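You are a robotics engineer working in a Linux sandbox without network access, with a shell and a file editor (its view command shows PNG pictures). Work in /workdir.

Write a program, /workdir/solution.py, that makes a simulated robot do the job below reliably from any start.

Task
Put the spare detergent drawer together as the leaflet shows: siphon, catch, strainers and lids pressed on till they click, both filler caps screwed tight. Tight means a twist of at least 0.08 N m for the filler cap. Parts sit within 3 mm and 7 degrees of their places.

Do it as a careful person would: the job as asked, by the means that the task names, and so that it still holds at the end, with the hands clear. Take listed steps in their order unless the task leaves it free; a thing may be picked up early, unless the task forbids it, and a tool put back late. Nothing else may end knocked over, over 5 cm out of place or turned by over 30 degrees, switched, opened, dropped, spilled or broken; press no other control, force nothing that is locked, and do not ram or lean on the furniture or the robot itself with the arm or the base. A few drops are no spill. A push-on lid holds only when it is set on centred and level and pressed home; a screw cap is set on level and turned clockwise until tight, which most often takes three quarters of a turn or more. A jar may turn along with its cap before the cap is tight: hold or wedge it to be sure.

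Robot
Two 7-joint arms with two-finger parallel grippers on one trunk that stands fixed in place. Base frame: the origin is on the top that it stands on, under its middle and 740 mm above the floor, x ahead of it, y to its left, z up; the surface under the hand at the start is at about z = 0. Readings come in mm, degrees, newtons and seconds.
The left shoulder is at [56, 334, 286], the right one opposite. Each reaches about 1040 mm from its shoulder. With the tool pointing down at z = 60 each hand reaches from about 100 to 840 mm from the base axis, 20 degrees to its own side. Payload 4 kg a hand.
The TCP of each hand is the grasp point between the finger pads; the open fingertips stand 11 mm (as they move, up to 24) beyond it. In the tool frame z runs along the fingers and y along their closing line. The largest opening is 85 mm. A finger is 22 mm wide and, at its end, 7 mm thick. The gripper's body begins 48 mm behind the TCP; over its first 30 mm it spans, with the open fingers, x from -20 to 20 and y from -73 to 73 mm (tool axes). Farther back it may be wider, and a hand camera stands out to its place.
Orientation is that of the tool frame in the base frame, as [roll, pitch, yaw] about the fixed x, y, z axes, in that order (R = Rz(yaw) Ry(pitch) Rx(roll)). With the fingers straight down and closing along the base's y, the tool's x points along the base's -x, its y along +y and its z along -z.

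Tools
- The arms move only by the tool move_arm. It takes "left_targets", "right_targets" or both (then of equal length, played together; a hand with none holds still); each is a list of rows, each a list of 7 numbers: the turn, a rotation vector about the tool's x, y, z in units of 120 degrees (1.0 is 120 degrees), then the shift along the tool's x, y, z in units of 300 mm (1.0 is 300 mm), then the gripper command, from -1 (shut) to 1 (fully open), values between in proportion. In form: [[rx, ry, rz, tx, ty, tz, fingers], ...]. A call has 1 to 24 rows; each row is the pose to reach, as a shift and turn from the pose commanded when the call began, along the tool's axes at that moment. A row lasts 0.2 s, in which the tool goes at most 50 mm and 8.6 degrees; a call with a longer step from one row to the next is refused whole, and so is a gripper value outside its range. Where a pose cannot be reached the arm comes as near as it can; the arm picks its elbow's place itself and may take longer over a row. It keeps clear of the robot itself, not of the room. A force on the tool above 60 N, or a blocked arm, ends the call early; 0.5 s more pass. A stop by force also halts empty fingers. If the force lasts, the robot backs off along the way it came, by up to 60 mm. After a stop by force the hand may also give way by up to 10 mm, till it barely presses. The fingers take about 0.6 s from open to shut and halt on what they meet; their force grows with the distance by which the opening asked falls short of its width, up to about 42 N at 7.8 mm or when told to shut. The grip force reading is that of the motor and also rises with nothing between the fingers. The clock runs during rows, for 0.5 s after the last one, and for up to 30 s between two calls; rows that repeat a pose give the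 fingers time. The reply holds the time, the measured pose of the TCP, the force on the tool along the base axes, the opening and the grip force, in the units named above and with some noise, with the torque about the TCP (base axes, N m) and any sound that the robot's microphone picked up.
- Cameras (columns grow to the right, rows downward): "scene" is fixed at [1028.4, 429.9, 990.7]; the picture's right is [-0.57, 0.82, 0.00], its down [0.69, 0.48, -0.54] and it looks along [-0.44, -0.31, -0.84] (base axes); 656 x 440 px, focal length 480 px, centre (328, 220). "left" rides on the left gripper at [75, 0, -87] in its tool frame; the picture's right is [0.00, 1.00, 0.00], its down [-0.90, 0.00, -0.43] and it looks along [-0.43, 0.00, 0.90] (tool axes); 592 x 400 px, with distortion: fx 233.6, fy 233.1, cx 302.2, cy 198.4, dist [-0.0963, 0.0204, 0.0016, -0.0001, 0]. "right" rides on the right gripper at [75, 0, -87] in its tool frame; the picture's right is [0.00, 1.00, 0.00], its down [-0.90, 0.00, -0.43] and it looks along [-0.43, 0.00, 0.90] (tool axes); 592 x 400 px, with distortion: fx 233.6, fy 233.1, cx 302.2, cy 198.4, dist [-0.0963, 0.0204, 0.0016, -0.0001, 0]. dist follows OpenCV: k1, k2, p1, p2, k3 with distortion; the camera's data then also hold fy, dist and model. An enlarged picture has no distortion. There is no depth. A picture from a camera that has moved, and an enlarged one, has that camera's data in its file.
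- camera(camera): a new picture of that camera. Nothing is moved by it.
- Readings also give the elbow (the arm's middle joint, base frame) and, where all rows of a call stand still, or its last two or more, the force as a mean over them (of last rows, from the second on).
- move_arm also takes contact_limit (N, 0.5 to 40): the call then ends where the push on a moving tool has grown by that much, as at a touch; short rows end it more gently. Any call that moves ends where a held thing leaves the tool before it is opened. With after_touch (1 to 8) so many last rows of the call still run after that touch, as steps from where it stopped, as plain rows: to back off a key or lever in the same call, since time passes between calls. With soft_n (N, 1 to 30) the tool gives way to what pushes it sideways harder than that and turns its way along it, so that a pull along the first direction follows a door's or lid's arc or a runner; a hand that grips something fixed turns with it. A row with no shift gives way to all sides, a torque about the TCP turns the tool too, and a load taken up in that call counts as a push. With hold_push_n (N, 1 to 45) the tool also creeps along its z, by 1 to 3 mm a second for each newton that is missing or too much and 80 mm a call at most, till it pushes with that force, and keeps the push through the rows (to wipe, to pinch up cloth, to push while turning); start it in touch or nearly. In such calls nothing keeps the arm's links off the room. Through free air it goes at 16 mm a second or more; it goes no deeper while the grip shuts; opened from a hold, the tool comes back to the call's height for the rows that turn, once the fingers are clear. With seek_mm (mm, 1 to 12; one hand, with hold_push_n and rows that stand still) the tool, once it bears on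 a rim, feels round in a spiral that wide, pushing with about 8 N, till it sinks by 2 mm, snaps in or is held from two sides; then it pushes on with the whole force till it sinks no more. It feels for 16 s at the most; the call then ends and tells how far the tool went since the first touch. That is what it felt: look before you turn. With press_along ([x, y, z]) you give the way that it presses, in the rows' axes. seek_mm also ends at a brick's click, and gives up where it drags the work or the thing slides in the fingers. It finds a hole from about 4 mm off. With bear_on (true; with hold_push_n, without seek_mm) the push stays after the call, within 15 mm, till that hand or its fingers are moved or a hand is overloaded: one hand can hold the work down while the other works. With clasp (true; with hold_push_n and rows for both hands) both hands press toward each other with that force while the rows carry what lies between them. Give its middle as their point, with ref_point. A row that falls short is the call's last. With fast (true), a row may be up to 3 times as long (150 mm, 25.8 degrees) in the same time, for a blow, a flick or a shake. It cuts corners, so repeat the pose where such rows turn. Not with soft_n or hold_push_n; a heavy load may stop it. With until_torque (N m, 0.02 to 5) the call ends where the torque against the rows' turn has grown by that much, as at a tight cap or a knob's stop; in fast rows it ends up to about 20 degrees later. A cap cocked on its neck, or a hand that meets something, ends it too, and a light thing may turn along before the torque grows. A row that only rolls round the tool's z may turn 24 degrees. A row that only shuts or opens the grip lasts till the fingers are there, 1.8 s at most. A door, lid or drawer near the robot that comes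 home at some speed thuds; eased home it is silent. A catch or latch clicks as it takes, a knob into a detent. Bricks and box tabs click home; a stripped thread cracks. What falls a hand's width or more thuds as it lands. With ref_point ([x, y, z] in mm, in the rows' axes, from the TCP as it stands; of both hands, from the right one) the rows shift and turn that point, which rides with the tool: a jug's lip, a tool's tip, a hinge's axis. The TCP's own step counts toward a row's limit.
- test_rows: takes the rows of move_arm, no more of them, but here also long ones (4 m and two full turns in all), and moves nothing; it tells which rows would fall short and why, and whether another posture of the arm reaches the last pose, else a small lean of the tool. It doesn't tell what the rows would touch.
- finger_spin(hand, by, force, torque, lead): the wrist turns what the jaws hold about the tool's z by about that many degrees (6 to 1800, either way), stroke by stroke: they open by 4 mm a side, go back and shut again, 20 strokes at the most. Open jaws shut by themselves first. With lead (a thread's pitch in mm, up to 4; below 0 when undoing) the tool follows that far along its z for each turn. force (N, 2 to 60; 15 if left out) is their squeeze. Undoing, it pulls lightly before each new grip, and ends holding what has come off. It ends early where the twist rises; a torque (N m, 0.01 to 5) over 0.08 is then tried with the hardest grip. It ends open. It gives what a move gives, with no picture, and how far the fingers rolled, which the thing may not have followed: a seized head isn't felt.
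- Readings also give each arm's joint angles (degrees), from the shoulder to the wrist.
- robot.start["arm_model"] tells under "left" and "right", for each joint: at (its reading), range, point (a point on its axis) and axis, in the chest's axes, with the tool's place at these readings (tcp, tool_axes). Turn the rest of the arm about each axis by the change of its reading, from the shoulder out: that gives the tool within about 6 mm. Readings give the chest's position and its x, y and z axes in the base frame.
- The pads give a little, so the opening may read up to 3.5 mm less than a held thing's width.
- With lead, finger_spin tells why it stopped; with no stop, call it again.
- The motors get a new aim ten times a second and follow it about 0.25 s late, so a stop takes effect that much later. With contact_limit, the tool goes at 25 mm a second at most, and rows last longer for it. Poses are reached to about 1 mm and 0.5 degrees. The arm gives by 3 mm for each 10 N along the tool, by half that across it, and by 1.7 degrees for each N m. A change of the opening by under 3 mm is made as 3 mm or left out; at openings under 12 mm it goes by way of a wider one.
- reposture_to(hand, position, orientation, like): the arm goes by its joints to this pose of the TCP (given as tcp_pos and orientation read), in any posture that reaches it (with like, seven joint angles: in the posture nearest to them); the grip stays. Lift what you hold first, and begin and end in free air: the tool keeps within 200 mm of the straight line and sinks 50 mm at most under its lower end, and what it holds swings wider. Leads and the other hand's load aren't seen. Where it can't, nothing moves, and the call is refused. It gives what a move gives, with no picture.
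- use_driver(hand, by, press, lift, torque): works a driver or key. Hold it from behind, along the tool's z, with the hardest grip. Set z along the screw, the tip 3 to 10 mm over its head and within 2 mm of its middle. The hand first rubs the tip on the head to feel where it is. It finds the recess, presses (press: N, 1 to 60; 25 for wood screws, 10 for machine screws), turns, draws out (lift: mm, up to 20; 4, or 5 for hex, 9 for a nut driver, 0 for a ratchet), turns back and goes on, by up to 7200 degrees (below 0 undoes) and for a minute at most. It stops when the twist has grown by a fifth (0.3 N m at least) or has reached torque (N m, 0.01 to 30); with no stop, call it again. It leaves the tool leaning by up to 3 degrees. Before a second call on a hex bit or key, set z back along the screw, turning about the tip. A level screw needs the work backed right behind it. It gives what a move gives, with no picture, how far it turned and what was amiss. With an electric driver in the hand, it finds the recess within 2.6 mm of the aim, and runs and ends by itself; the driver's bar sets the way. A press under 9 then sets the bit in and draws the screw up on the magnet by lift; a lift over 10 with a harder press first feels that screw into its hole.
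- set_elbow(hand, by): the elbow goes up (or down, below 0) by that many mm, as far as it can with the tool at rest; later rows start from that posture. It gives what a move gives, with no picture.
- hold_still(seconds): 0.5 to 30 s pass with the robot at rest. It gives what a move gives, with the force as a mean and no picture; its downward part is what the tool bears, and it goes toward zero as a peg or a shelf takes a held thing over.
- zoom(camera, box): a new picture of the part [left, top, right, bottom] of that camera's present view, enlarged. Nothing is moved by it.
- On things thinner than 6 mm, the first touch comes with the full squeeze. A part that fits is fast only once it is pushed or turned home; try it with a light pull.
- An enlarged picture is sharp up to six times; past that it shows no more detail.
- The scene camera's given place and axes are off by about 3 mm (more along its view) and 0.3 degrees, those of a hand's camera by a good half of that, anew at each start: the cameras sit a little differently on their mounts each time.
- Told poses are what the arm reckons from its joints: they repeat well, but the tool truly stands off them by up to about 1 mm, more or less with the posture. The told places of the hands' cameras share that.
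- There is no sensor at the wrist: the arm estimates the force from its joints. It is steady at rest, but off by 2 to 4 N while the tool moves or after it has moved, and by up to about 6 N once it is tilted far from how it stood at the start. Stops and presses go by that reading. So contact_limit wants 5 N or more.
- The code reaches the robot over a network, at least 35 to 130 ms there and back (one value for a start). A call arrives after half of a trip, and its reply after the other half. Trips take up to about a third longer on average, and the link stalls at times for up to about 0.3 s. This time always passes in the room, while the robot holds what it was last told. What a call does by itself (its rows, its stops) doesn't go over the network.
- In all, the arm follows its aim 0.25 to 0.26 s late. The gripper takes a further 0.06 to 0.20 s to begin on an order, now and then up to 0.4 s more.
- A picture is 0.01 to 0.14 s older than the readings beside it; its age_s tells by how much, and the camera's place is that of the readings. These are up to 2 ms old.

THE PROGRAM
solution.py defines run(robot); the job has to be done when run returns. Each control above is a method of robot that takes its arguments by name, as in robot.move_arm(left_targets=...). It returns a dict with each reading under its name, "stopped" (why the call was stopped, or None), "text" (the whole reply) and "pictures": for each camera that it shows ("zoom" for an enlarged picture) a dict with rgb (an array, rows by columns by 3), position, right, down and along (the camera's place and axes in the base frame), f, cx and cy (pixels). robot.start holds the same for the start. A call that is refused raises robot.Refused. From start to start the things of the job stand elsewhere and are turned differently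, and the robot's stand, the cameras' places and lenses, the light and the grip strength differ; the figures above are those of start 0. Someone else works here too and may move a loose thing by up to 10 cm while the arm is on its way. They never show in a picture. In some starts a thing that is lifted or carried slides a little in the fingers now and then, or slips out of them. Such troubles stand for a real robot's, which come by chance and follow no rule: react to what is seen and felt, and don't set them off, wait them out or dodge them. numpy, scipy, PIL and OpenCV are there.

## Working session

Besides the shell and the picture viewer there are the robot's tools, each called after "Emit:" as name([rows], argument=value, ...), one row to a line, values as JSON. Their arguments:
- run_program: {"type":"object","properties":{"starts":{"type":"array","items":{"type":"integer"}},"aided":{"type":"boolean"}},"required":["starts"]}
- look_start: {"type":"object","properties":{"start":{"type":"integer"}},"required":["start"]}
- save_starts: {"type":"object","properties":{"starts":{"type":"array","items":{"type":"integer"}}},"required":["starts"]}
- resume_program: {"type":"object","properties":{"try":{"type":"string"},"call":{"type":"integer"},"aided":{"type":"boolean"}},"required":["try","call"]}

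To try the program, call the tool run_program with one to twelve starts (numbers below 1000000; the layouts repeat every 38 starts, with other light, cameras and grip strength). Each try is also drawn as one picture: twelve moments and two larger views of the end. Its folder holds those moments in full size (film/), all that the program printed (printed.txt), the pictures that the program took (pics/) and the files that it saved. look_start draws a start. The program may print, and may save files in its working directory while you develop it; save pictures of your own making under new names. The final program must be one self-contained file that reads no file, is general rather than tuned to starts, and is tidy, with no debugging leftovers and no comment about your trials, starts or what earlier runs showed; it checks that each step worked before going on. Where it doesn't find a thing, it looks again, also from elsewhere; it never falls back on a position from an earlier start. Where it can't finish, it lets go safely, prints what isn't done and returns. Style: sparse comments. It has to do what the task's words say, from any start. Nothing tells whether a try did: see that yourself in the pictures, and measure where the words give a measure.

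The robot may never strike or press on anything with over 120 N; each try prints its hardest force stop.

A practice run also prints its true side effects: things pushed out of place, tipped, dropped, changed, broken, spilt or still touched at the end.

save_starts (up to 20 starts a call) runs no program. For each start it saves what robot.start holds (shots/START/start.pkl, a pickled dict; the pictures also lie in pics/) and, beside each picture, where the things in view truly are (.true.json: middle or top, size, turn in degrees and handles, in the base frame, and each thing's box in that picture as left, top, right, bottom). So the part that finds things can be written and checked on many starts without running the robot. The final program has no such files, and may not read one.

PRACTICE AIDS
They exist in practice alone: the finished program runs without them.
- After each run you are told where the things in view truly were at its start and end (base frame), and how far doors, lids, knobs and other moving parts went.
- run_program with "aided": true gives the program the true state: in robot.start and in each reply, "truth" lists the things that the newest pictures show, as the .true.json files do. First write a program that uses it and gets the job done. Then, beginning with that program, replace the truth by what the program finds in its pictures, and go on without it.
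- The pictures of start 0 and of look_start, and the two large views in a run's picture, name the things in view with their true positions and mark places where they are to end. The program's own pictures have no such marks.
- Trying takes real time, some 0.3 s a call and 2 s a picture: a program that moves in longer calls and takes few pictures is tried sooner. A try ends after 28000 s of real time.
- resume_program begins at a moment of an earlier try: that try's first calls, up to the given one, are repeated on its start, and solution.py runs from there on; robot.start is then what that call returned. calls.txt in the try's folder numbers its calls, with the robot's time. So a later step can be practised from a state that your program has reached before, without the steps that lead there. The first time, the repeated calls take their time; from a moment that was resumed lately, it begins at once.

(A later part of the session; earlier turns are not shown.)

```bash
cd /workdir; cat dev/fake.py; cat dev/fast.py
```

```text
# offline kinematic stand-in for smoke tests: python3 dev/fake.py LAYOUT [dev files]
import sys,os
exec(open('/workdir/dev/lib.py').read())
COL={'tray':(160,155,140),'flap':(45,105,170),'catch':(200,110,40),'siphon':(50,140,70),'strainer':(185,183,175),'filler':(190,188,180),'detergent':(40,95,165),'softener':(190,105,125),'front':(105,135,95),'leaflet':(175,172,158),'block':(170,135,85)}
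MESH=Shape([lathe([(17.5,8),(17.5,34)])],step=50)
HOLE={n:Shape([lathe([(d,-.3),(d,1)])],step=50) for n,d in((60,10.3),(48,8.3),(16,25.5))}
def faces(solid):
    if not hasattr(solid,'F'):
        solid.F=[]
        for pl in solid.planes:
            P=solid.points[np.abs(solid.points@pl[:3]+pl[3]+solid.radius)<.02]+pl[:3]*solid.radius
            if len(P)<3: continue
            c=P.mean(0); u=unit(P[0]-c); v=np.cross(pl[:3],u); P=P[np.argsort(np.arctan2((P-c)@v,(P-c)@u))]
            solid.F.append((P+unit(P-c)*solid.radius*1.2,pl[:3]))
    return solid.F
def render(C,f,cx,cy,items,size=(592,399)):
    W,H=size; img=np.full((H,W,3),100.,np.float32); zb=np.zeros((H,W),np.float32); back=inverse(C)
    U,V=np.meshgrid((np.arange(W,dtype=np.float32)+.5-cx)/f,(np.arange(H,dtype=np.float32)+.5-cy)/f)
    for shape,T,col in items:
        M=back@T; c=apply(M,shape.middle)
        if c[2]<-shape.reach: continue
        for s in shape.solids:
            for P,n in faces(s):
                Q=apply(M,P); m=M[:3,:3]@n; d=m@Q[0]
                if d>=0 or Q[:,2].max()<8: continue
                if Q[:,2].min()<8:
                    R=[]
                    for a,b in zip(Q,np.roll(Q,-1,0)):
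                        if a[2]>=8: R.append(a)
                        if (a[2]>=8)!=(b[2]>=8): R.append(a+(b-a)*(8-a[2])/(b[2]-a[2]))
                    Q=np.array(R)
                p=np.clip(Q[:,:2]/Q[:,2:]*f+(cx-.5,cy-.5),-3e4,3e4); lo=np.maximum(p.min(0),0).astype(int); hi=np.minimum(p.max(0)+2,size).astype(int)
                if (hi<=lo).any(): continue
                k=np.zeros((hi[1]-lo[1],hi[0]-lo[0]),np.uint8); cv2.fillConvexPoly(k,((p-lo)*16).astype(np.int32),1,8,4)
                sl=slice(lo[1],hi[1]),slice(lo[0],hi[0]); iz=(m[0]*U[sl]+m[1]*V[sl]+m[2])/d; k=(k>0)&(iz>zb[sl])
                zb[sl][k]=iz[k]; img[sl][k]=np.array(col)*(.8+.2*(T[:3,:3]@n)@(.4,.5,.77))*(.8+.2*min(apply(T,P)[:,2].mean()/30,1))*1.15
    return np.clip(cv2.GaussianBlur(img,(0,0),.8)+np.random.normal(size=img.shape),0,255).astype(np.uint8)
class Fake:
    class Refused(Exception): pass
    def __init__(s,i,events=()):
        i,mirror=i%38,i>=38
        s.start=pickle.load(open(f'/workdir/shots/{i}/start.pkl','rb')); s.t=0; s.n=0; s.events=dict(events); s.grabs=0; s.lifts=0
        s.H={n:Hand(s,n) for n in('left','right')}; s.H['left'].other=s.H['right']; s.H['right'].other=s.H['left']
        s.leaflet,s.tray,s.block,s.parts=the_things(); s.TT=TT=truth_of(i)
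        if mirror:
            for t in TT: t['centre'][1]*=-1; t['yaw']=180-t['yaw']
        from_truth(TT,s.leaflet,s.tray,s.parts)
        for b in TT:
            if b['name']=='catch block': s.block.put(pose(turn(Z,b['yaw']),np.r_[b['centre'][:2],0]))
        s.all=[t for t in [s.leaflet,s.tray,s.block]+s.parts if t.known]
        for t in s.parts:
            if not t.known: t.put(shifted(t.kind.rests[0],s.tray.middle*(1,1,0))); s.free(t); s.all.append(t)
        s.room=Room(list(s.H.values()),s.leaflet,[])
        for h in s.H.values(): h.off=h.T@inverse(h.arm.forward(h.q)[2][0]); h.held=None
    def reply(s,stopped=None,**k):
        r=dict(time=s.t,stopped=stopped,text='',pictures={},**k)
        for n,h in s.H.items(): r.update({n+'_orientation':Rotation.from_matrix(h.T[:3,:3]).as_euler('xyz',degrees=True),n+'_tcp_pos':h.T[:3,3].copy(),n+'_joint angles':h.q.copy(),n+'_force':[0,0,0],n+'_moment':[0,0,getattr(h,'twist',0)],n+'_opening':h.opening})
        return r
    def zoom(s,camera,box):
        p=s.start['pictures'][camera]; s.t+=.1
        items=[(t.shape,t.T,next(c for k,c in COL.items() if k in t.name)) for t in s.all]
        items=[i for i,t in zip(items,s.all) if 'strainer' not in t.name]+[x for t in s.all if 'strainer' in t.name for x in((t.kind.coloured,t.T,COL['strainer']),(MESH,t.T,(70,70,72)))]
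        items+=[(HOLE[round(t.shape.high[2])],t.T,(25,25,25)) for t in s.all if t.kind.turns>4]
        for h in s.H.values(): items+=[(pad_shape(int(h.opening)),h.T,(30,30,30))]+[(a,b,(150,150,150)) for a,b in h.blockers()[1:]]+[(Shape(finger_shape(int(h.opening)).solids[4:],step=200),h.T,(30,30,30))]
        C=View(p).told if camera=='scene' else s.H[camera].T@CAMERA
        b=np.array(box,float).reshape(2,2); K=np.array([[p['f'],0,p['cx']],[0,p['f'],p['cy']],[0,0,1]])
        n=cv2.undistortPoints(b[:,None],K,np.array(p.get('dist',[0.]*5)))[:,0]; f=592/(n[1,0]-n[0,0]); cx,cy=(296,199.5)-n.mean(0)*f
        r=s.reply(); r['pictures']={'zoom':dict(rgb=render(C,f,cx,cy,items),position=C[:3,3],right=C[:3,0],down=C[:3,1],along=C[:3,2],f=f,cx=cx,cy=cy)}; return r
    def seat_of(s,t):
        for p in s.parts:
            if p.kind is t.kind and (p.parent is s.tray or p.parent.fast):
                o=(inverse(p.home)@t.T)[:3,3]
                if np.hypot(*o[:2])<8 and o[2]<p.entry+5 and t.T[2,2]>.98: return p,o
        return None,None
    def fall(s,t):
        t.put(pose(turn(Z,np.random.uniform(360)),np.r_[t.middle[:2],0])@t.kind.rests[np.random.randint(len(t.kind.rests))]); s.free(t)
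    def free(s,t):
        T=t.T
        for r in range(0,300,2):
            a=np.random.uniform(7); t.put(shifted(T,r*np.array([np.cos(a),np.sin(a),0])))
            if all(t.shape.boxes.at(t.T).gap(o.shape.boxes.at(o.T))[0]>15 for o in s.all if o is not t) and t.middle[0]>120: return
    def bump(s,h):
        body=gripper_boxes(int(h.opening),0.).at(h.T); body=Boxes(body.poses,body.half,0.)
        for t in s.all:
            if t is not h.held and not(t.kind.turns>4 and np.linalg.norm(t.middle-h.T[:3,3])<50) and body.gap(t.shape.boxes.at(t.T))[0]<-1.5: print('   BUMP',h.name,t.name,s.t)
    def near_body(s,h,q):
        g=gripper_boxes(int(h.opening)).at(h.arm.forward(q)[2]); o=h.other; b=o.arm.links(o.q[None])[0]
        return np.minimum(g.gap(s.room.fixtures)-9,(h.arm.links(q)[0]+g).gap(Boxes(b.poses[0],b.half,b.margin))+5)
    def move_arm(s,left_targets=None,right_targets=None,**k):
        h=s.H['left' if left_targets else 'right']; rows=np.array(left_targets or right_targets); T0=h.T; stop=None; heard={}; last=np.zeros(7)
        for r in rows:
            if np.linalg.norm(r[3:6]-last[3:6])*300>50.01 or np.linalg.norm(r[:3]-last[:3])*120>(24 if not r[:2].any() and not r[3:6].any() else 8.61): raise s.Refused('step')
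            last=r; T=T0@pose(Rotation.from_rotvec(r[:3]*120,degrees=True).as_matrix(),r[3:6]*300); s.t+=.2
            q,ok=h.arm.follow(h.q,T[None],6)
            if not ok[0] or h.arm.room(q)[0]<0: q,ok=h.arm.follow(np.clip(q,h.arm.limits[:,0]+8,h.arm.limits[:,1]-8),T[None],6)
            if not ok[0] or h.arm.room(q)[0]<0 or s.near_body(h,q)[0]<min(0,s.near_body(h,h.q[None])[0]-.5): print('   short',h.name,ok,h.arm.room(q),s.near_body(h,q)); break
            h.q,h.T=q[0],T
            if h.held is not None and h.held.base is h and h.held is not s.tray:
                p,o=s.seat_of(h.held); floor=p is not None and (0 if (np.abs(o[:2])<np.add(p.play,1)).all() or o[2]<p.entry-3 else p.entry)
                depth=(floor-o[2]) if p is not None else -lowest(h.held.shape.boxes.at(h.held.T))[0]-(1 if h.held.kind.turns<5 else 2)
                if depth>.3: h.T=shifted(h.T,depth*Z); stop='the force on the tool changed by as much as was asked'; break
        s.t+=.5; want=(rows[-1,6]+1)*42.5
        if 'hold_push_n' in k and h.held is not None and k['hold_push_n']>19 and not getattr(s.seat_of(h.held)[0],'snapped',1-(s.seat_of(h.held)[0] is not None)): heard={'heard':'snap'}; s.seat_of(h.held)[0].snapped=1
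        h.twist=getattr(h,'twist',0)+.2 if 'hold_push_n' in k else 0
        if h.held is not None and want>h.opening+1: s.release(h)
        if h.held is None:
            if want<h.opening-1:
                for t in s.all:
                    L=apply(inverse(h.T)@t.T,t.shape.at); tip=fingertip(h.opening)
                    L=L[(np.abs(L[:,0])<11)&(L[:,2]<tip)&(L[:,2]>tip-38)&(np.abs(L[:,1])<h.opening/2+1)]
                    if len(L)>1:
                        w=t.kind.grasps.widths; h.held=t; h.opening=float(w[np.abs(w-h.opening+8).argmin()])-.5
                        if not t.fast: t.put(t.T,h)
                        elif 'flap' in t.name: s.tray.put(s.tray.T,h)
                        break
            if h.held is None: h.opening=want
        if h.held is None and h.T[2,3]<130:
            for t in s.parts:
                if t.known and not t.fast and t.base is None and np.linalg.norm(t.middle-h.T[:3,3])<90 and not getattr(t,'near',0):
                    t.near=1; s.grabs+=1
                    if s.events.get(f'move{s.grabs}'): t.put(shifted(t.T,[40,40,0])); s.free(t); print('   MOVED',t.name)
        s.bump(h)
        return s.reply(stop,**heard)
    def release(s,h):
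        t,h.held=h.held,None
        if s.tray.base is h: s.tray.put(s.tray.T)
        if t is None or t.base is not h: return
        p,o=s.seat_of(t) if t is not s.tray else (None,0)
        if h.other.held is t: t.put(t.T,h.other)
        elif p is not None and o[2]<3:
            if p is not t: t.base,t.local=p.base,p.local; t=p
            t.put(t.home,t.parent); t.fast=True
        elif lowest(t.shape.boxes.at(t.T))[0]<3: t.put(t.T)
        else: print('   DROP',t.name,o); s.fall(t)
    def finger_spin(s,hand,**k):
        h=s.H[hand]; s.release(h); h.opening=51.; s.t+=20; return s.reply('the twist at the wrist rose',**{'fingers rolled':100})
    def hold_still(s,seconds): s.t+=seconds; return s.reply()
    def reposture_to(s,hand,position,orientation,like):
        h=s.H[hand]; nb=s.near_body(h,np.linspace(h.q,like,20))
        if nb.min()<min(0,nb[0]-.5) or np.abs(h.q-like).max()>60 and np.random.uniform()<.1: raise s.Refused('no way %.0f'%nb.min())
        s.t+=np.abs(h.q-like).max()/20+.8; h.q=np.array(like); h.T=pose(Rotation.from_euler('xyz',orientation,degrees=True).as_matrix(),position)
        if h.held is not None:
            s.lifts+=1
            if s.events.get(f'slip{s.lifts}'): t,h.held=h.held,None; h.opening=0.; s.fall(t); print('   SLIP',t.name); return s.reply('the held thing left the tool')
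        return s.reply()
if __name__=='__main__':
    lay=int(sys.argv[1]); R=Fake(lay,[(a,1) for a in sys.argv[2:] if not a.endswith('.py')]); W=types.SimpleNamespace(Hand=Hand)
    code=[open(f).read() for f in sys.argv[2:] if f.endswith('.py')]
    os.makedirs(f'/tmp/f{lay}',exist_ok=True); os.chdir(f'/tmp/f{lay}')
    for c in code: exec(c)
    np.random.seed(lay)
    if 'fast' in sys.argv: exec(open('/workdir/dev/fast.py').read())
    run(R); print(lay,'time',round(R.t),'cpu',round(time.process_time()),'not in:',[p.name for p in R.parts if not p.fast])
# truth in place of vision, for planning tests
def _true(t,near=None):
    if t.name in('tray','leaflet','block'): return getattr(R,t.name).T
    same=[p for p in R.parts if p.shape.reach==t.shape.reach]
    at=t.middle if t.known else t.last_seen
    p=min(same,key=lambda p:np.linalg.norm(p.middle-at)+(1000*p.fast if not t.fast and t.base is None else 0))
    if not t.known: return p.T
    S=p.T@t.kind.symmetries; T=S[angle_between(S,t.T).argmin()]
    return T
def _survey(self):
    for h in self.hands: h.set_fingers(85); h.feel(shifted(h.T,max(420-h.T[2,3],0)*Z))
    for a,b in zip([self.leaflet,self.tray,self.block]+self.parts,[R.leaflet,R.tray,R.block]+R.parts):
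        if b.known: a.put(b.T); a.trust=1.; self.room.take_in(a)
    for b in R.TT:
        if b['name']=='dish brush': self.room.clutter.append(Shape([block(*b['size'])]).boxes.at(pose(turn(Z,b['yaw']),b['centre'])))
    for a,b in itertools.combinations(self.parts,2):
        if a.kind is b.kind and (a.middle-b.middle)@(a.home-b.home)[:3,3]<0: a.local,b.local=b.local,a.local
def _scan2(self,hand,whole,things,*a):
    for t in things: t.put(_true(t))
def _measure(self,t,*a,**k):
    F=Fit(_true(t),.9); F.worth=.9
    if np.linalg.norm(apply(F.T,t.shape.middle)-t.middle)>8: F.worth=F.score=0
    return F
def _search(self,wanted,*a,**k):
    for t in wanted: t.put(_true(t)); t.trust=1.
Job.survey=_survey; Job.scan=_scan2; Job.measure=Job.identify=_measure; Job.search=_search
Job.is_reversed=lambda *a: False
Job.check_load=lambda self,h: h.load.put(_true(h.load),h)
Job.check_drawer=lambda self,h,p: self.tray.put(R.tray.T)
Hand.look=lambda self,p=None: None
def dump(job): pass
```

```bash
cd /workdir; export OPENBLAS_NUM_THREADS=1; (python3 dev/fuzz.py 7 v 2>&1 | cut -c1-170 | head -24) ; echo; (python3 dev/fuzz.py 24 v 2>&1 | cut -c1-170 | grep -A14 -m1 "take strainer")
```

```text
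6 #3 make_way left
12 #5 take powder flap cost 11 right
   short right [ True] [26.4] [-2.5]
   short right [ True] [26.4] [-2.5]
20   TROUBLE the right hand did not arrive: out of reach
20 #10 recover powder flap
20 #10 take powder flap cost 13 right
   short right [ True] [42.8] [-2.5]
   short right [ True] [42.8] [-2.5]
32   TROUBLE the right hand did not arrive: out of reach
32 #15 recover powder flap
32 #15 take powder flap cost 16 left
32 #15 make_way right
   short left [ True] [23.2] [-1.2]
   short left [ True] [23.2] [-1.2]
43   TROUBLE the left hand did not arrive: out of reach
43 #22 recover powder flap
43 #22 take powder flap cost 19 right
43 #22 make_way left
   short right [ True] [27.] [-2.4]
   short right [ True] [27.] [-2.4]
55   TROUBLE the right hand did not arrive: out of reach
55 #29 recover powder flap
55 #29 take powder flap cost 18 right

203 #129 take strainer of the detergent tank cost 31 right
203   REFUSED reposture_to no way -4
203   TROUBLE reposture_to was refused: no way -4
208   REFUSED reposture_to no way -4
208   TROUBLE reposture_to was refused: no way -4
211   REFUSED reposture_to no way -4
211   TROUBLE reposture_to was refused: no way -4
212   REFUSED reposture_to no way -4
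212   TROUBLE reposture_to was refused: no way -4
214   REFUSED reposture_to no way -4
214   TROUBLE reposture_to was refused: no way -4
   short right [ True] [43.1] [-1.1]
   short right [ True] [43.1] [-1.1]
215   TROUBLE the right hand did not arrive: out of reach
215 #135 recover strainer of the detergent tank
```

```bash
cd /workdir; grep -h "take drawer front\|insert drawer front" runs/05[25]_*/log.txt | grep cost | awk '{print $7}' | sort -n | tr '\n' ' '; echo; grep -l slide_drawer runs/0[45]*/log.txt | tr '\n' ' '; grep -v FAIL /tmp/fuzz1.txt | grep -o "'[^']*': [0-9]*" | grep -v "no longer" | sed 's/: [0-9]*$//' | sort | uniq -c | sort -rn | head -20
```

```text
2 2 2 2 2 2 2 2 2 3 3 3 3 3 3 3 4 4 4 5 6 15 16 16 18 38 43 57 74 76 82 
runs/043_start395/log.txt runs/044_start446/log.txt runs/052_start498/log.txt runs/054_start19/log.txt runs/055_start507/log.txt runs/055_start513/log.txt      10 'strainer: the right hand did not arrive: out of reach'
      8 'strainer: the left hand did not arrive: out of reach'
      6 'filler cap: the left hand did not arrive: out of reach'
      5 'filler cap: the right hand did not arrive: out of reach'
      4 'release catch: the right hand has no free way'
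      4 'release catch: the left hand did not arrive: out of reach'
      3 'powder flap: the right hand did not arrive: out of reach'
      2 'siphon cap: the left hand has no free way'
      2 'siphon cap: the left hand did not arrive: out of reach'
      2 'release catch: the right hand did not arrive: out of reach'
      2 'powder flap: the left hand did not arrive: out of reach'
      1 'strainer: the right hand has no free way'
      1 'softener tank: the right hand did not arrive: out of reach'
      1 'softener tank: the left hand has no free way'
      1 'softener tank: the left hand did not arrive: out of reach'
      1 'softener lid: the left hand has no free way'
      1 'siphon cap: the right hand has no free way'
      1 'siphon cap: the right hand did not arrive: out of reach'
      1 'release catch: the fingers closed to 8 mm on the release catch'
      1 'powder flap: the right hand has no free way'
```

```bash
cd /workdir; export OPENBLAS_NUM_THREADS=1; cat > /tmp/fz.py <<'E'
import sys
src=open('/workdir/dev/fuzz.py').read()
src=src.replace("import io\n","""import io
np.set_printoptions(precision=0,suppress=True,linewidth=170)
_take=Job.take; N=[0]
def take(self,part,leg):
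    try: return _take(self,part,leg)
    except Trouble as e:
        t,i=leg.take,leg.index; tool=part.T@t.turn[i]@t.grasps.poses[i]; w=t.grasps.widths[i]
        g=[gripper_boxes(w).at(raised(tool,h)).gap(self.room.fixtures,60.)[0] for h in (0,t.rise[i])]
        best=[]
        for o in Planner(self.room,part).takes:
            for j in np.flatnonzero(np.isfinite(o.cost)):
                T=part.T@o.turn[j]@o.grasps.poses[j]
                best.append((round(min(gripper_boxes(o.grasps.widths[j]).at(raised(T,h)).gap(self.room.fixtures,60.)[0] for h in (0,o.rise[j]))),round(o.cost[j]),o.hand.name[0]))
        if 'no longer' not in str(e): print(part.name,part.middle,t.hand.name,np.round(g),str(e)[-20:],len(best),sorted(best)[::-1][:4],file=sys.stderr); N[0]+=1
        if N[0]>2: os._exit(0)
        raise
Job.take=take
""")
exec(src)
E
for s in 7 29 102 112 24 57 128 140; do echo $s; timeout 200 python3 /tmp/fz.py $s 2>&1 | cut -c1-190; done
```

```text
7
powder flap [92. 14. 32.] right [13. 39.] arrive: out of reach 37 [(15, 12, 'r'), (15, 8, 'r'), (14, 11, 'r'), (14, 11, 'r')]
powder flap [92. 14. 32.] right [13. 39.] arrive: out of reach 37 [(15, 12, 'r'), (15, 12, 'r'), (14, 11, 'r'), (14, 10, 'r')]
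powder flap [92. 14. 32.] left [ 6. 43.] arrive: out of reach 37 [(15, 13, 'r'), (15, 12, 'r'), (14, 14, 'l'), (14, 14, 'l')]
29
powder flap [92. 14. 32.] right [13. 39.] arrive: out of reach 37 [(15, 12, 'r'), (15, 8, 'r'), (14, 11, 'r'), (14, 11, 'r')]
powder flap [92. 14. 32.] right [13. 39.] arrive: out of reach 37 [(15, 12, 'r'), (15, 12, 'r'), (14, 11, 'r'), (14, 10, 'r')]
powder flap [92. 14. 32.] left [ 6. 43.] arrive: out of reach 37 [(15, 13, 'r'), (15, 12, 'r'), (14, 14, 'l'), (14, 14, 'l')]
102
powder flap [ 92. -14.  32.] left [13. 39.] arrive: out of reach 37 [(15, 12, 'l'), (15, 8, 'l'), (14, 11, 'l'), (14, 11, 'l')]
powder flap [ 92. -14.  32.] left [13. 39.] arrive: out of reach 37 [(15, 12, 'l'), (15, 12, 'l'), (14, 11, 'l'), (14, 10, 'l')]
powder flap [ 92. -14.  32.] right [ 6. 43.] arrive: out of reach 37 [(15, 13, 'l'), (15, 12, 'l'), (14, 14, 'r'), (14, 14, 'r')]
112
powder flap [ 86. -34.  32.] left [16. 47.] arrive: out of reach 38 [(18, 10, 'l'), (18, 10, 'l'), (18, 7, 'l'), (18, 7, 'l')]
powder flap [ 86. -34.  32.] right [16. 47.] arrive: out of reach 38 [(18, 10, 'r'), (18, 10, 'r'), (18, 10, 'l'), (18, 10, 'l')]
powder flap [ 86. -34.  32.] right [16. 47.] arrive: out of reach 38 [(18, 10, 'r'), (18, 10, 'r'), (18, 10, 'r'), (18, 10, 'r')]
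24
strainer of the detergent tank [147. 230.   9.] right [6. 7.] arrive: out of reach 40 [(14, 35, 'r'), (11, 33, 'r'), (9, 32, 'r'), (7, 28, 'r')]
strainer of the detergent tank [147. 230.   9.] right [6. 4.] arrive: out of reach 40 [(14, 36, 'r'), (11, 34, 'r'), (9, 32, 'r'), (7, 29, 'r')]
strainer of the detergent tank [147. 230.   9.] right [6. 7.] arrive: out of reach 40 [(14, 53, 'r'), (11, 44, 'r'), (9, 42, 'r'), (7, 28, 'r')]
57
57 FAIL 248 ['Stopped: the left hand has no free way.'] {'detergent tank: the detergent tank is no longer where it was': 1, 'strainer: the left hand did not arrive: out of reach': 4, 'strain
128
strainer of the detergent tank [ 131. -232.    9.] left [ 8. -2.] arrive: out of reach 2 [(-2, 57, 'l'), (-3, 59, 'l')]
strainer of the detergent tank [ 131. -232.    9.] left [ 8. -2.] arrive: out of reach 2 [(-2, 76, 'l'), (-3, 77, 'l')]
strainer of the detergent tank [ 131. -232.    9.] left [ 8. -2.] arrive: out of reach 2 [(-2, 94, 'l'), (-3, 95, 'l')]
140
siphon cap [128. 331.  11.] left [1. 0.] arrive: out of reach 10 [(1, 31, 'l'), (0, 53, 'l'), (0, 40, 'r'), (0, 32, 'l')]
siphon cap [128. 331.  11.] right [1. 0.] hand has no free way 10 [(1, 31, 'l'), (0, 53, 'l'), (0, 49, 'r'), (0, 32, 'l')]
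siphon cap [128. 331.  11.] right [1. 0.] hand has no free way 10 [(1, 31, 'l'), (0, 58, 'r'), (0, 53, 'l'), (0, 32, 'l')]
```

```bash
cd /workdir; export OPENBLAS_NUM_THREADS=1; cat > /tmp/t5.py <<'E'
exec(open('/workdir/dev/replay.py').read())
import glob
np.set_printoptions(precision=0,suppress=True,linewidth=170)
for R in sorted(glob.glob('/workdir/runs/05[25]_*')+glob.glob('/workdir/runs/04[345]_*')):
    S=sorted(glob.glob(R+'/state*.pkl'))
    try: job=state(S[2])
    except Exception as e: print(R[-12:],'err',str(e)[:50]); continue
    for h in job.hands: h.missed=[]
    c=[]
    for p in job.parts:
        others=[(t,t.base,t.local,t.fast) for t in job.parts]
        for t in job.parts:
            if job.parts.index(t)<job.parts.index(p): t.put(t.home,t.parent); t.fast=True
        c.append(min(o.cost.min() for o in Planner(job.room,p).seats.values()))
        for t,b,l,f in others: t.base,t.local,t.fast=b,l,f
    if max(c)>7: print(R[-12:],int(R.split('start')[1])%38,job.tray.T[:2,3],np.array(c))
E
timeout 560 python3 /tmp/t5.py
```

```text
043_start395 15 [293. 308.] [ 0.  1.  0.  2.  1.  2.  1.  2.  0.  3.  1. inf]
043_start408 err list index out of range
044_start446 28 [ 276. -339.] [ 1.  2.  1.  1.  3.  0.  2.  0.  2.  1. inf 22.]
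045_start456 err list index out of range
045_start457 err list index out of range
045_start458 err list index out of range
045_start459 err list index out of range
045_start460 err list index out of range
045_start463 err list index out of range
045_start464 err list index out of range
045_start465 err list index out of range
045_start467 err list index out of range
045_start469 err list index out of range
045_start475 err list index out of range
045_start478 err list index out of range
052_start498 4 [ 250. -314.] [ 1.  4.  2.  2.  1.  2.  1.  2.  0. inf  1.  1.]
055_start507 13 [294. 324.] [ 0.  1.  0.  2.  1.  2.  0.  1.  0. inf  1.  5.]
055_start509 15 [292. 305.] [ 0.  1.  0.  2.  1.  2.  1.  1.  0.  3.  1. inf]
055_start513 19 [ 291. -343.] [ 2.  1.  1.  1.  3.  1.  2.  0.  2.  1. inf inf]
```

```bash
cd /workdir; export OPENBLAS_NUM_THREADS=1; cat dev/sub.py; python3 - <<'E'
exec(open('/workdir/dev/sub.py').read())
import re
def rep(f,a,b):
    s=open(f).read(); assert s.count(a)==1,(f,a,s.count(a)); open(f,'w').write(s.replace(a,b))
P='src/f_plan.py'; J='src/i_job.py'
rep(P,"""            risk = 0.012 * (30 - gripper_boxes(40).at(T).gap(self.fixtures, 30.0)) ** 2
""","""            gap = gripper_boxes(40).at(T).gap(self.fixtures, 30.0)
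            risk = np.where(gap < (-3 if T is tools else -20), np.inf, 0.012 * (30 - gap) ** 2)
""")
rep(P,"""def feasible(offers):
    return any(np.isfinite(offer.cost).any() for offer in offers)
""","""def feasible(offers, limit=np.inf):
    return any((offer.cost < limit).any() for offer in offers)
""")
rep(P,"""    def can_seat(self):
        return feasible(self.seats.values())
""","""    def can_seat(self):
        \"\"\"Whether a hand reaches the seat; an awkward reach counts only at every other attempt.\"\"\"
        return feasible(self.seats.values(), np.inf if self.failures % 2 else 15)

    def can_take(self, T=None):
        \"\"\"Whether a hand can take the part, here or at a pose; awkward grasps are given up if they keep failing.\"\"\"
        limit = 25 if self.failures > 3 and self.failures % 2 == 0 else np.inf
        return feasible(self.takes if T is None else self.at_rest(T), limit)
""")
rep(J,"if feasible(planner.at_rest(twisted(part.T, twist, part.middle))))","if planner.can_take(twisted(part.T, twist, part.middle)))")
rep(J,"def better_place(self, waiting):","def better_place(self, waiting, failures):")
rep(J,"all(Planner(self.room, part).can_seat() for part in waiting)","all(Planner(self.room, part, failures).can_seat() for part in waiting)")
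rep(J,"def slide_drawer(self):","def slide_drawer(self, failures):")
rep(J,"self.better_place([part for part in self.parts if not part.fast])","self.better_place([part for part in self.parts if not part.fast], failures)")
rep(J,"            self.slide_drawer()\n        elif feasible(planner.takes):","            self.slide_drawer(planner.failures)\n        elif planner.can_take():")
rep(J,"        if feasible(planner.takes):\n            self.follow(part, planner.next_leg(by_table=True))","        if planner.can_take():\n            self.follow(part, planner.next_leg(by_table=True))")
E
cat > /tmp/t6.py <<'E'
exec(open('/workdir/dev/replay.py').read())
import glob
np.set_printoptions(precision=0,suppress=True,linewidth=170)
for R in '055_start509 043_start395 044_start446 052_start498 055_start507 055_start513'.split():
    L=open(f'/workdir/runs/{R}/log.txt').read().split('\n')
    l=next((l for l in L if 'slide_drawer' in l),None) or next(l for l in L if 'take drawer front' in l)
    n=int(l.split('#')[1].split()[0]); job=state(f'/workdir/runs/{R}/state{n:04d}.pkl')
    w=[p for p in job.parts if not p.fast]; t0=time.process_time()
    print(R,len(w),Planner(job.room,w[0]).can_seat(),job.tray.T[:2,3],end=' ')
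    T=job.better_place(w,0); a=angle_between(T,job.tray.T); job.tray.put(T)
    print(T[:2,3],np.round(a),[round(min(o.cost.min() for o in Planner(job.room,p).seats.values())) for p in w],'%.1fs'%(time.process_time()-t0))
E
python3 /tmp/t6.py
```

```text
def sub(p,*pairs):
    s=open(p).read()
    for a,b in zip(pairs[::2],pairs[1::2]):
        assert a in s,(p,a); s=s.replace(a,b)
    open(p,'w').write(s)
def between(p,a,b,new):
    s=open(p).read(); i=s.index(a); j=s.index(b,i) if b else len(s); open(p,'w').write(s[:i]+new+s[j:])
055_start509 1 False [294. 303.] [314. 303.] 0.0 [5] 1.5s
043_start395 1 False [286. 309.] [306. 309.] 0.0 [5] 1.5s
044_start446 2 False [ 284. -352.] [ 277. -313.] 18.0 [1, 2] 1.7s
052_start498 3 False [ 253. -317.] [ 273. -282.] 0.0 [1, 1, 0] 1.5s
055_start507 1 False [286. 328.] [306. 328.] 0.0 [13] 1.3s
055_start513 2 False [ 296. -338.] [ 336. -338.] 9.0 [2, 4] 1.6s
```

```bash
cd /workdir; export OPENBLAS_NUM_THREADS=1; python3 - <<'E'
exec(open('/workdir/dev/sub.py').read())
sub('src/f_plan.py',"def can_seat(self):","def can_seat(self, awkward=15):","np.inf if self.failures % 2 else 15)","np.inf if self.failures % 2 else awkward)")
sub('src/i_job.py',"failures).can_seat() for","failures).can_seat(8) for")
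E
python3 /tmp/t6.py; python3 dev/build.py dev/spy.py dev/e9.py; rm -rf /tmp/src_056; cp -r src /tmp/src_056
(for s in 24 53 57 74 128 140 213 7; do echo $s; done | xargs -P2 -n1 timeout 300 python3 dev/fuzz.py 2>&1 | cut -c1-330)
```

```text
055_start509 1 False [294. 303.] [314. 303.] 0.0 [5] 1.5s
043_start395 1 False [286. 309.] [306. 309.] 0.0 [5] 1.5s
044_start446 2 False [ 284. -352.] [ 277. -313.] 18.0 [1, 2] 1.8s
052_start498 3 False [ 253. -317.] [ 273. -282.] 0.0 [1, 1, 0] 1.6s
055_start507 1 False [286. 328.] [306. 328.] 9.0 [5] 1.8s
055_start513 2 False [ 296. -338.] [ 336. -338.] 9.0 [2, 4] 1.6s
53 ok 530 [] {'softener lid: the softener lid is no longer where it was': 1} []
57 FAIL 211 ['Stopped: the left hand did not arrive: out of reach.'] {'detergent tank: the detergent tank is no longer where it was': 1, 'strainer: the left hand did not arrive: out of reach': 12} []
74 ok 514 [] {} []
24 FAIL 633 ['Stopped: the strainer of the detergent tank does not get to its place.'] {'softener tank: the softener tank is no longer where it was': 1, 'strainer: the right hand did not arrive: out of reach': 7, 'strainer: the left hand did not arrive: out of reach': 1} ['BUMP right softener tank']
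140 FAIL 510 ['Stopped: the siphon cap does not get to its place.'] {'siphon cap: the left hand did not arrive: out of reach': 8} []
128 FAIL 346 ['Stopped: the left hand did not arrive: out of reach.'] {'strainer: the left hand did not arrive: out of reach': 12} ['BUMP left drawer front']
7 FAIL 181 ['Stopped: the right hand did not arrive: out of reach.'] {'powder flap: the right hand did not arrive: out of reach': 8, 'powder flap: the left hand did not arrive: out of reach': 4} []
213 FAIL 638 ['Stopped: neither hand can get at the drawer front.'] {'detergent lid: the detergent lid is no longer where it was': 1, 'drawer front: neither hand can get at the drawer front': 11} []
```

```bash
cd /workdir; export OPENBLAS_NUM_THREADS=1; (python3 dev/fuzz.py 213 v 2>&1 | cut -c1-150 | grep -A16 -m1 "drawer front" > /tmp/a213 &  python3 dev/fuzz.py 76 v 2>&1 | cut -c1-150 | tail -12 > /tmp/a76; wait; cat /tmp/a213 /tmp/a76; python3 dev/fuzz.py 106 v 2>&1 | cut -c1-150 | tail -8 >/tmp/a1 & python3 dev/fuzz.py 168 v 2>&1 | cut -c1-150 | tail -8 > /tmp/a2; wait; cat /tmp/a1 /tmp/a2)
```

```text
523 #321 take drawer front cost 8 right
535 #329 insert drawer front
   SLIP drawer front
544   #331 reposture_to the held thing left the tool 
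544   TROUBLE the drawer front has slipped from the right hand
544 #331 recover drawer front
549 #333 work_free drawer front
549   TROUBLE neither hand can get at the drawer front
549 #333 recover drawer front
552 #334 work_free drawer front
552   TROUBLE neither hand can get at the drawer front
552 #334 recover drawer front
552 #334 make_way right
558 #336 make_way left
562 #338 work_free drawer front
562   TROUBLE neither hand can get at the drawer front
562 #338 recover drawer front
732   #438 hold=8 off [207.4 163.6  37.2] F [0. 0. 0.] M [0, 0, 0.2] o 0.0
733 #439 work_free filler cap of the detergent lid
742   #444 hold=8 off [207.4 163.6  37.2] F [0. 0. 0.] M [0, 0, 0.2] o 0.0
744 #445 work_free filler cap of the detergent lid
753   #450 hold=8 off [207.4 163.6  37.2] F [0. 0. 0.] M [0, 0, 0.2] o 0.0
754 #451 work_free filler cap of the detergent lid
764   #456 hold=8 off [207.4 163.6  37.2] F [0. 0. 0.] M [0, 0, 0.2] o 0.0
765   TROUBLE the filler cap of the detergent lid does not get to its place
Stopped: the filler cap of the detergent lid does not get to its place.
765 #457 withdraw
Not done: filler cap of the detergent lid, filler cap of the softener lid, drawer front.
76 FAIL 766 [] {} []
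743 #416 work_free detergent lid
   BUMP left detergent lid 751.5246965188644
755   #421 hold=8 off [312.8 127.3  35.9] F [0. 0. 0.] M [0, 0, 0.2] o 0.0
756   TROUBLE the detergent lid does not get to its place
Stopped: the detergent lid does not get to its place.
756 #422 withdraw
Not done: detergent lid, softener lid, filler cap of the detergent lid, filler cap of the softener lid, drawer front.
106 FAIL 757 [] {'powder flap: the powder flap is no longer where it was': 1} []
545 #272 work_free release catch
   BUMP right release catch 552.7030157058932
556   #277 hold=8 off [427.8 142.1  33.2] F [0. 0. 0.] M [0, 0, 0.2] o 0.0
557   TROUBLE the release catch does not get to its place
Stopped: the release catch does not get to its place.
557 #278 withdraw
Not done: release catch, siphon cap, detergent tank, softener tank, strainer of the detergent tank, strainer of the softener tank, detergent lid, soft
168 FAIL 558 [] {'powder flap: the powder flap is no longer where it was': 1} []
```

Emit:
run_program(starts=[509,547,560,536,545,551,517,518])

```text
start 509: the program ran to its end; ended at 1169 s after 799 calls; force stops 0; side effects: none; picture: runs/056_start509/film.png
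truly, at the start (base frame, mm): detergent drawer tray middle [284.0, 306.0, 23.0], turned -101.0 degrees; powder flap middle [442.0, 492.0, 32.0], turned -68.0 degrees; drawer front middle [459.0, 178.0, 37.0], turned 101.0 degrees; detergent tank middle [305.0, 453.0, 30.0], turned -89.0 degrees; softener tank middle [239.0, 99.0, 30.0], turned 166.0 degrees; siphon cap middle [78.0, 93.0, 11.0], turned 175.0 degrees; release catch middle [522.0, 569.0, 9.0], turned -126.0 degrees; strainer middle [326.0, 612.0, 9.0], turned 171.0 degrees; detergent tank lid middle [63.0, 541.0, 11.0], turned -151.0 degrees; filler cap middle [240.0, 688.0, 8.0], turned -169.0 degrees; strainer middle [99.0, 217.0, 9.0], turned 62.0 degrees; softener tank lid middle [486.0, -34.0, 11.0], turned -127.0 degrees; filler cap middle [359.0, 77.0, 8.0], turned 69.0 degrees; catch block middle [428.0, 630.0, 9.0], turned -90.0 degrees; leaflet middle [623.0, 292.0, 133.0], turned -89.0 degrees; dish brush middle [648.0, 830.0, 20.0], turned -82.0 degrees
truly, at the end (base frame, mm): detergent drawer tray middle [281.0, 307.0, 23.0], turned -107.0 degrees; powder flap middle [279.0, 307.0, 36.0], turned 73.0 degrees; drawer front middle [171.0, 340.0, 38.0], turned -107.0 degrees; detergent tank middle [304.0, 358.0, 34.0], turned -107.0 degrees; softener tank middle [247.0, 258.0, 34.0], turned 73.0 degrees; siphon cap middle [341.0, 230.0, 36.0], turned 163.0 degrees; release catch middle [374.0, 279.0, 45.0], turned -107.0 degrees; strainer middle [304.0, 358.0, 32.0], turned 74.0 degrees; detergent tank lid middle [304.0, 358.0, 69.0], turned 73.0 degrees; filler cap middle [304.0, 358.0, 78.0], turned -141.0 degrees; softener tank lid middle [247.0, 258.0, 69.0], turned 73.0 degrees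; filler cap middle [247.0, 258.0, 78.0], turned -38.0 degrees; catch block middle [428.0, 630.0, 9.0], turned -90.0 degrees
The drawer is put together.

start 547: the program ran to its end; ended at 1239 s after 855 calls; force stops 0; side effects: none; picture: runs/056_start547/film.png
truly, at the start (base frame, mm): detergent drawer tray middle [284.0, 306.0, 23.0], turned -101.0 degrees; powder flap middle [442.0, 492.0, 32.0], turned -68.0 degrees; drawer front middle [459.0, 178.0, 37.0], turned 101.0 degrees; detergent tank middle [305.0, 453.0, 30.0], turned -89.0 degrees; softener tank middle [239.0, 99.0, 30.0], turned 166.0 degrees; siphon cap middle [78.0, 93.0, 11.0], turned 175.0 degrees; release catch middle [522.0, 569.0, 9.0], turned -126.0 degrees; strainer middle [326.0, 612.0, 9.0], turned 171.0 degrees; detergent tank lid middle [63.0, 541.0, 11.0], turned -151.0 degrees; filler cap middle [240.0, 688.0, 8.0], turned -169.0 degrees; strainer middle [99.0, 217.0, 9.0], turned 62.0 degrees; softener tank lid middle [486.0, -34.0, 11.0], turned -127.0 degrees; filler cap middle [359.0, 77.0, 8.0], turned 69.0 degrees; catch block middle [428.0, 630.0, 9.0], turned -90.0 degrees; dish brush middle [648.0, 830.0, 20.0], turned -82.0 degrees; leaflet middle [623.0, 292.0, 133.0], turned -89.0 degrees
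truly, at the end (base frame, mm): detergent drawer tray middle [298.0, 309.0, 23.0], turned -109.0 degrees; powder flap middle [296.0, 309.0, 36.0], turned -109.0 degrees; drawer front middle [190.0, 347.0, 38.0], turned -109.0 degrees; detergent tank middle [324.0, 359.0, 34.0], turned -109.0 degrees; softener tank middle [262.0, 262.0, 34.0], turned 70.0 degrees; siphon cap middle [355.0, 229.0, 36.0], turned 160.0 degrees; release catch middle [390.0, 276.0, 45.0], turned 70.0 degrees; strainer middle [324.0, 359.0, 32.0], turned -97.0 degrees; detergent tank lid middle [324.0, 359.0, 69.0], turned 71.0 degrees; filler cap middle [324.0, 359.0, 78.0], turned -6.0 degrees; softener tank lid middle [262.0, 261.0, 71.0], turned -110.0 degrees; filler cap middle [262.0, 261.0, 79.0], turned -33.0 degrees; catch block middle [428.0, 630.0, 9.0], turned -90.0 degrees; leaflet middle [623.0, 292.0, 133.0], turned -89.0 degrees
The drawer is put together.

start 560: the program ran to its end; ended at 906 s after 640 calls; force stops 0; side effects: none; picture: runs/056_start560/film.png
truly, at the start (base frame, mm): detergent drawer tray middle [269.0, -337.0, 23.0], turned -94.0 degrees; powder flap middle [59.0, -84.0, 32.0], turned -124.0 degrees; drawer front middle [448.0, -380.0, 37.0], turned -98.0 degrees; detergent tank middle [269.0, -186.0, 30.0], turned -79.0 degrees; softener tank middle [307.0, -579.0, 30.0], turned 157.0 degrees; siphon cap middle [159.0, -705.0, 11.0], turned 19.0 degrees; release catch middle [355.0, -105.0, 9.0], turned 18.0 degrees; strainer middle [-17.0, -86.0, 9.0], turned 87.0 degrees; detergent tank lid middle [210.0, 61.0, 11.0], turned -25.0 degrees; filler cap middle [22.0, -199.0, 8.0], turned 98.0 degrees; strainer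 middle [279.0, -766.0, 9.0], turned 7.0 degrees; softener tank lid middle [78.0, -591.0, 11.0], turned -145.0 degrees; filler cap middle [444.0, -708.0, 8.0], turned 169.0 degrees; catch block middle [378.0, -20.0, 9.0], turned -90.0 degrees; leaflet middle [610.0, -319.0, 133.0], turned -90.0 degrees; dish brush middle [598.0, 180.0, 20.0], turned -82.0 degrees
truly, at the end (base frame, mm): detergent drawer tray middle [292.0, -318.0, 23.0], turned -127.0 degrees; powder flap middle [291.0, -317.0, 36.0], turned 53.0 degrees; drawer front middle [200.0, -248.0, 38.0], turned -127.0 degrees; detergent tank middle [333.0, -278.0, 34.0], turned -128.0 degrees; softener tank middle [242.0, -352.0, 34.0], turned -127.0 degrees; siphon cap middle [321.0, -411.0, 36.0], turned -98.0 degrees; release catch middle [369.0, -377.0, 45.0], turned 54.0 degrees; detergent tank lid middle [333.0, -278.0, 69.0], turned -128.0 degrees; filler cap middle [333.0, -278.0, 78.0], turned -40.0 degrees; softener tank lid middle [242.0, -352.0, 69.0], turned -127.0 degrees; filler cap middle [242.0, -352.0, 78.0], turned 87.0 degrees; catch block middle [378.0, -20.0, 9.0], turned -90.0 degrees; leaflet middle [610.0, -319.0, 133.0], turned -90.0 degrees
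The drawer is put together.

start 536: the program ran to its end; ended at 937 s after 636 calls; force stops 0; side effects: none; picture: runs/056_start536/film.png
truly, at the start (base frame, mm): detergent drawer tray middle [257.0, -317.0, 23.0], turned 90.0 degrees; powder flap middle [447.0, -125.0, 32.0], turned 16.0 degrees; drawer front middle [456.0, -573.0, 37.0], turned -79.0 degrees; detergent tank middle [268.0, -156.0, 30.0], turned -107.0 degrees; softener tank middle [226.0, -451.0, 30.0], turned 84.0 degrees; siphon cap middle [370.0, -532.0, 11.0], turned 170.0 degrees; release catch middle [460.0, -58.0, 9.0], turned 49.0 degrees; strainer middle [351.0, 12.0, 9.0], turned -169.0 degrees; detergent tank lid middle [149.0, 123.0, 11.0], turned 74.0 degrees; filler cap middle [432.0, 113.0, 8.0], turned 83.0 degrees; strainer middle [119.0, -662.0, 9.0], turned 128.0 degrees; softener tank lid middle [161.0, -541.0, 11.0], turned 103.0 degrees; filler cap middle [292.0, -556.0, 8.0], turned -4.0 degrees; catch block middle [428.0, 30.0, 9.0], turned -90.0 degrees; dish brush middle [648.0, 230.0, 20.0], turned -82.0 degrees
truly, at the end (base frame, mm): detergent drawer tray middle [253.0, -282.0, 23.0], turned 85.0 degrees; powder flap middle [256.0, -281.0, 36.0], turned 85.0 degrees; drawer front middle [368.0, -292.0, 38.0], turned 85.0 degrees; detergent tank middle [241.0, -337.0, 34.0], turned -95.0 degrees; softener tank middle [277.0, -227.0, 34.0], turned 84.0 degrees; siphon cap middle [179.0, -218.0, 36.0], turned 130.0 degrees; release catch middle [157.0, -273.0, 45.0], turned 84.0 degrees; strainer middle [277.0, -227.0, 32.0], turned 69.0 degrees; detergent tank lid middle [241.0, -337.0, 69.0], turned -95.0 degrees; filler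 cap middle [277.0, -227.0, 78.0], turned -134.0 degrees; softener tank lid middle [277.0, -227.0, 69.0], turned -96.0 degrees; filler cap middle [241.0, -337.0, 78.0], turned -18.0 degrees; leaflet middle [630.0, -412.0, 133.0], turned -94.0 degrees; catch block middle [428.0, 30.0, 9.0], turned -90.0 degrees
The drawer is put together.

start 545: the program ran to its end; ended at 900 s after 628 calls; force stops 0; side effects: none; picture: runs/056_start545/film.png
truly, at the start (base frame, mm): detergent drawer tray middle [289.0, 324.0, 23.0], turned -86.0 degrees; powder flap middle [403.0, 513.0, 32.0], turned -100.0 degrees; drawer front middle [413.0, 72.0, 37.0], turned 101.0 degrees; detergent tank middle [296.0, 608.0, 30.0], turned -156.0 degrees; softener tank middle [284.0, 58.0, 30.0], turned 78.0 degrees; siphon cap middle [60.0, 100.0, 11.0], turned -55.0 degrees; release catch middle [310.0, 455.0, 9.0], turned 91.0 degrees; strainer middle [200.0, 503.0, 9.0], turned -110.0 degrees; detergent tank lid middle [103.0, 582.0, 11.0], turned 14.0 degrees; filler cap middle [492.0, 557.0, 8.0], turned -53.0 degrees; strainer middle [304.0, 186.0, 9.0], turned -44.0 degrees; softener tank lid middle [430.0, -102.0, 11.0], turned 104.0 degrees; filler cap middle [127.0, 13.0, 8.0], turned 4.0 degrees; leaflet middle [623.0, 263.0, 133.0], turned -82.0 degrees; catch block middle [428.0, 630.0, 9.0], turned -90.0 degrees
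truly, at the end (base frame, mm): detergent drawer tray middle [301.0, 328.0, 23.0], turned -98.0 degrees; powder flap middle [299.0, 329.0, 36.0], turned -98.0 degrees; drawer front middle [187.0, 344.0, 38.0], turned -98.0 degrees; detergent tank middle [316.0, 383.0, 34.0], turned 83.0 degrees; softener tank middle [276.0, 275.0, 34.0], turned 82.0 degrees; siphon cap middle [373.0, 262.0, 36.0], turned -98.0 degrees; release catch middle [397.0, 315.0, 45.0], turned -98.0 degrees; strainer middle [316.0, 383.0, 32.0], turned 83.0 degrees; detergent tank lid middle [316.0, 383.0, 69.0], turned -97.0 degrees; filler cap middle [316.0, 383.0, 78.0], turned -136.0 degrees; strainer middle [276.0, 275.0, 32.0], turned 172.0 degrees; softener tank lid middle [276.0, 275.0, 69.0], turned 82.0 degrees; filler cap middle [276.0, 275.0, 78.0], turned 160.0 degrees; catch block middle [428.0, 630.0, 9.0], turned -90.0 degrees
The drawer is put together.

start 551: the program ran to its end; ended at 821 s after 600 calls; force stops 0; side effects: none; picture: runs/056_start551/film.png
truly, at the start (base frame, mm): detergent drawer tray middle [283.0, -342.0, 23.0], turned -90.0 degrees; powder flap middle [281.0, 60.0, 32.0], turned -60.0 degrees; drawer front middle [373.0, -540.0, 37.0], turned -90.0 degrees; detergent tank middle [131.0, -191.0, 30.0], turned 94.0 degrees; softener tank middle [28.0, -470.0, 30.0], turned 48.0 degrees; siphon cap middle [295.0, -551.0, 11.0], turned 32.0 degrees; release catch middle [48.0, -77.0, 9.0], turned -132.0 degrees; strainer middle [423.0, -139.0, 9.0], turned -36.0 degrees; detergent tank lid middle [260.0, -91.0, 11.0], turned 89.0 degrees; filler cap middle [438.0, 13.0, 8.0], turned 176.0 degrees; strainer middle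 [257.0, -741.0, 9.0], turned 32.0 degrees; softener tank lid middle [166.0, -607.0, 11.0], turned 96.0 degrees; filler cap middle [435.0, -557.0, 8.0], turned -143.0 degrees; leaflet middle [598.0, -401.0, 133.0], turned -90.0 degrees; catch block middle [378.0, -20.0, 9.0], turned -90.0 degrees
truly, at the end (base frame, mm): detergent drawer tray middle [328.0, -340.0, 23.0], turned -87.0 degrees; powder flap middle [326.0, -340.0, 36.0], turned -86.0 degrees; drawer front middle [212.0, -346.0, 38.0], turned -87.0 degrees; detergent tank middle [332.0, -283.0, 34.0], turned 93.0 degrees; softener tank middle [313.0, -397.0, 34.0], turned 93.0 degrees; siphon cap middle [411.0, -391.0, 36.0], turned -102.0 degrees; release catch middle [425.0, -334.0, 45.0], turned 93.0 degrees; strainer middle [332.0, -283.0, 32.0], turned -102.0 degrees; detergent tank lid middle [332.0, -283.0, 69.0], turned 93.0 degrees; filler cap middle [332.0, -283.0, 78.0], turned -68.0 degrees; softener tank lid middle [313.0, -397.0, 69.0], turned 93.0 degrees; filler cap middle [313.0, -397.0, 78.0], turned 24.0 degrees; catch block middle [378.0, -20.0, 9.0], turned -90.0 degrees; leaflet middle [598.0, -401.0, 133.0], turned -90.0 degrees; dish brush middle [598.0, 180.0, 20.0], turned -82.0 degrees
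The drawer is put together.

start 517: the program ran to its end; ended at 844 s after 610 calls; force stops 0; side effects: none; picture: runs/056_start517/film.png
truly, at the start (base frame, mm): detergent drawer tray middle [339.0, 96.0, 23.0], turned -86.0 degrees; powder flap middle [308.0, 469.0, 32.0], turned 105.0 degrees; drawer front middle [426.0, -153.0, 37.0], turned -92.0 degrees; detergent tank middle [294.0, 268.0, 30.0], turned -88.0 degrees; softener tank middle [313.0, -38.0, 30.0], turned -92.0 degrees; siphon cap middle [130.0, 106.0, 11.0], turned -136.0 degrees; release catch middle [361.0, 539.0, 9.0], turned 103.0 degrees; strainer middle [501.0, 151.0, 9.0], turned -92.0 degrees; detergent tank lid middle [365.0, 353.0, 11.0], turned -93.0 degrees; filler cap middle [439.0, 254.0, 8.0], turned -130.0 degrees; strainer middle [151.0, -83.0, 9.0], turned 173.0 degrees; softener tank lid middle [232.0, -230.0, 11.0], turned 164.0 degrees; filler cap middle [328.0, -129.0, 8.0], turned -131.0 degrees; catch block middle [428.0, 430.0, 9.0], turned -90.0 degrees; leaflet middle [644.0, 20.0, 133.0], turned -95.0 degrees; dish brush middle [648.0, 630.0, 20.0], turned -82.0 degrees
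truly, at the end (base frame, mm): detergent drawer tray middle [328.0, 94.0, 23.0], turned -99.0 degrees; powder flap middle [327.0, 95.0, 36.0], turned 81.0 degrees; drawer front middle [214.0, 112.0, 38.0], turned -99.0 degrees; detergent tank middle [344.0, 149.0, 34.0], turned -99.0 degrees; softener tank middle [302.0, 41.0, 34.0], turned -99.0 degrees; siphon cap middle [399.0, 27.0, 36.0], turned -9.0 degrees; release catch middle [424.0, 80.0, 45.0], turned 82.0 degrees; strainer middle [344.0, 149.0, 32.0], turned -99.0 degrees; detergent tank lid middle [344.0, 149.0, 69.0], turned -99.0 degrees; filler cap middle [344.0, 149.0, 78.0], turned 26.0 degrees; softener tank lid middle [302.0, 41.0, 69.0], turned 81.0 degrees; filler cap middle [302.0, 41.0, 78.0], turned 27.0 degrees; catch block middle [428.0, 430.0, 9.0], turned -90.0 degrees; leaflet middle [644.0, 20.0, 133.0], turned -95.0 degrees
The drawer is put together.

start 518: the program ran to its end; ended at 864 s after 638 calls; force stops 0; side effects: none; picture: runs/056_start518/film.png
truly, at the start (base frame, mm): detergent drawer tray middle [308.0, 10.0, 23.0], turned -92.0 degrees; powder flap middle [189.0, 370.0, 32.0], turned 176.0 degrees; drawer front middle [423.0, -190.0, 37.0], turned -90.0 degrees; detergent tank middle [262.0, 151.0, 30.0], turned -90.0 degrees; softener tank middle [222.0, -124.0, 30.0], turned -89.0 degrees; siphon cap middle [106.0, -75.0, 11.0], turned -177.0 degrees; release catch middle [512.0, 20.0, 9.0], turned -81.0 degrees; strainer middle [125.0, 260.0, 9.0], turned -179.0 degrees; detergent tank lid middle [289.0, 273.0, 11.0], turned 95.0 degrees; filler cap middle [492.0, 332.0, 8.0], turned -132.0 degrees; strainer middle [496.0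, -80.0, 9.0], turned 66.0 degrees; softener tank lid middle [293.0, -222.0, 11.0], turned -79.0 degrees; filler cap middle [265.0, -351.0, 8.0], turned 127.0 degrees; catch block middle [428.0, 330.0, 9.0], turned -90.0 degrees; leaflet middle [674.0, 27.0, 133.0], turned -90.0 degrees
truly, at the end (base frame, mm): detergent drawer tray middle [311.0, 10.0, 23.0], turned -94.0 degrees; powder flap middle [310.0, 10.0, 36.0], turned 86.0 degrees; drawer front middle [196.0, 17.0, 38.0], turned -94.0 degrees; detergent tank middle [322.0, 66.0, 34.0], turned -94.0 degrees; softener tank middle [289.0, -45.0, 34.0], turned -94.0 degrees; release catch middle [408.0, 4.0, 45.0], turned 86.0 degrees; detergent tank lid middle [322.0, 66.0, 69.0], turned 86.0 degrees; filler cap middle [322.0, 66.0, 78.0], turned 162.0 degrees; strainer middle [289.0, -45.0, 32.0], turned 71.0 degrees; softener tank lid middle [289.0, -45.0, 69.0], turned -94.0 degrees; filler cap middle [289.0, -45.0, 78.0], turned -130.0 degrees; catch block middle [428.0, 330.0, 9.0], turned -90.0 degrees
The drawer is put together.
```

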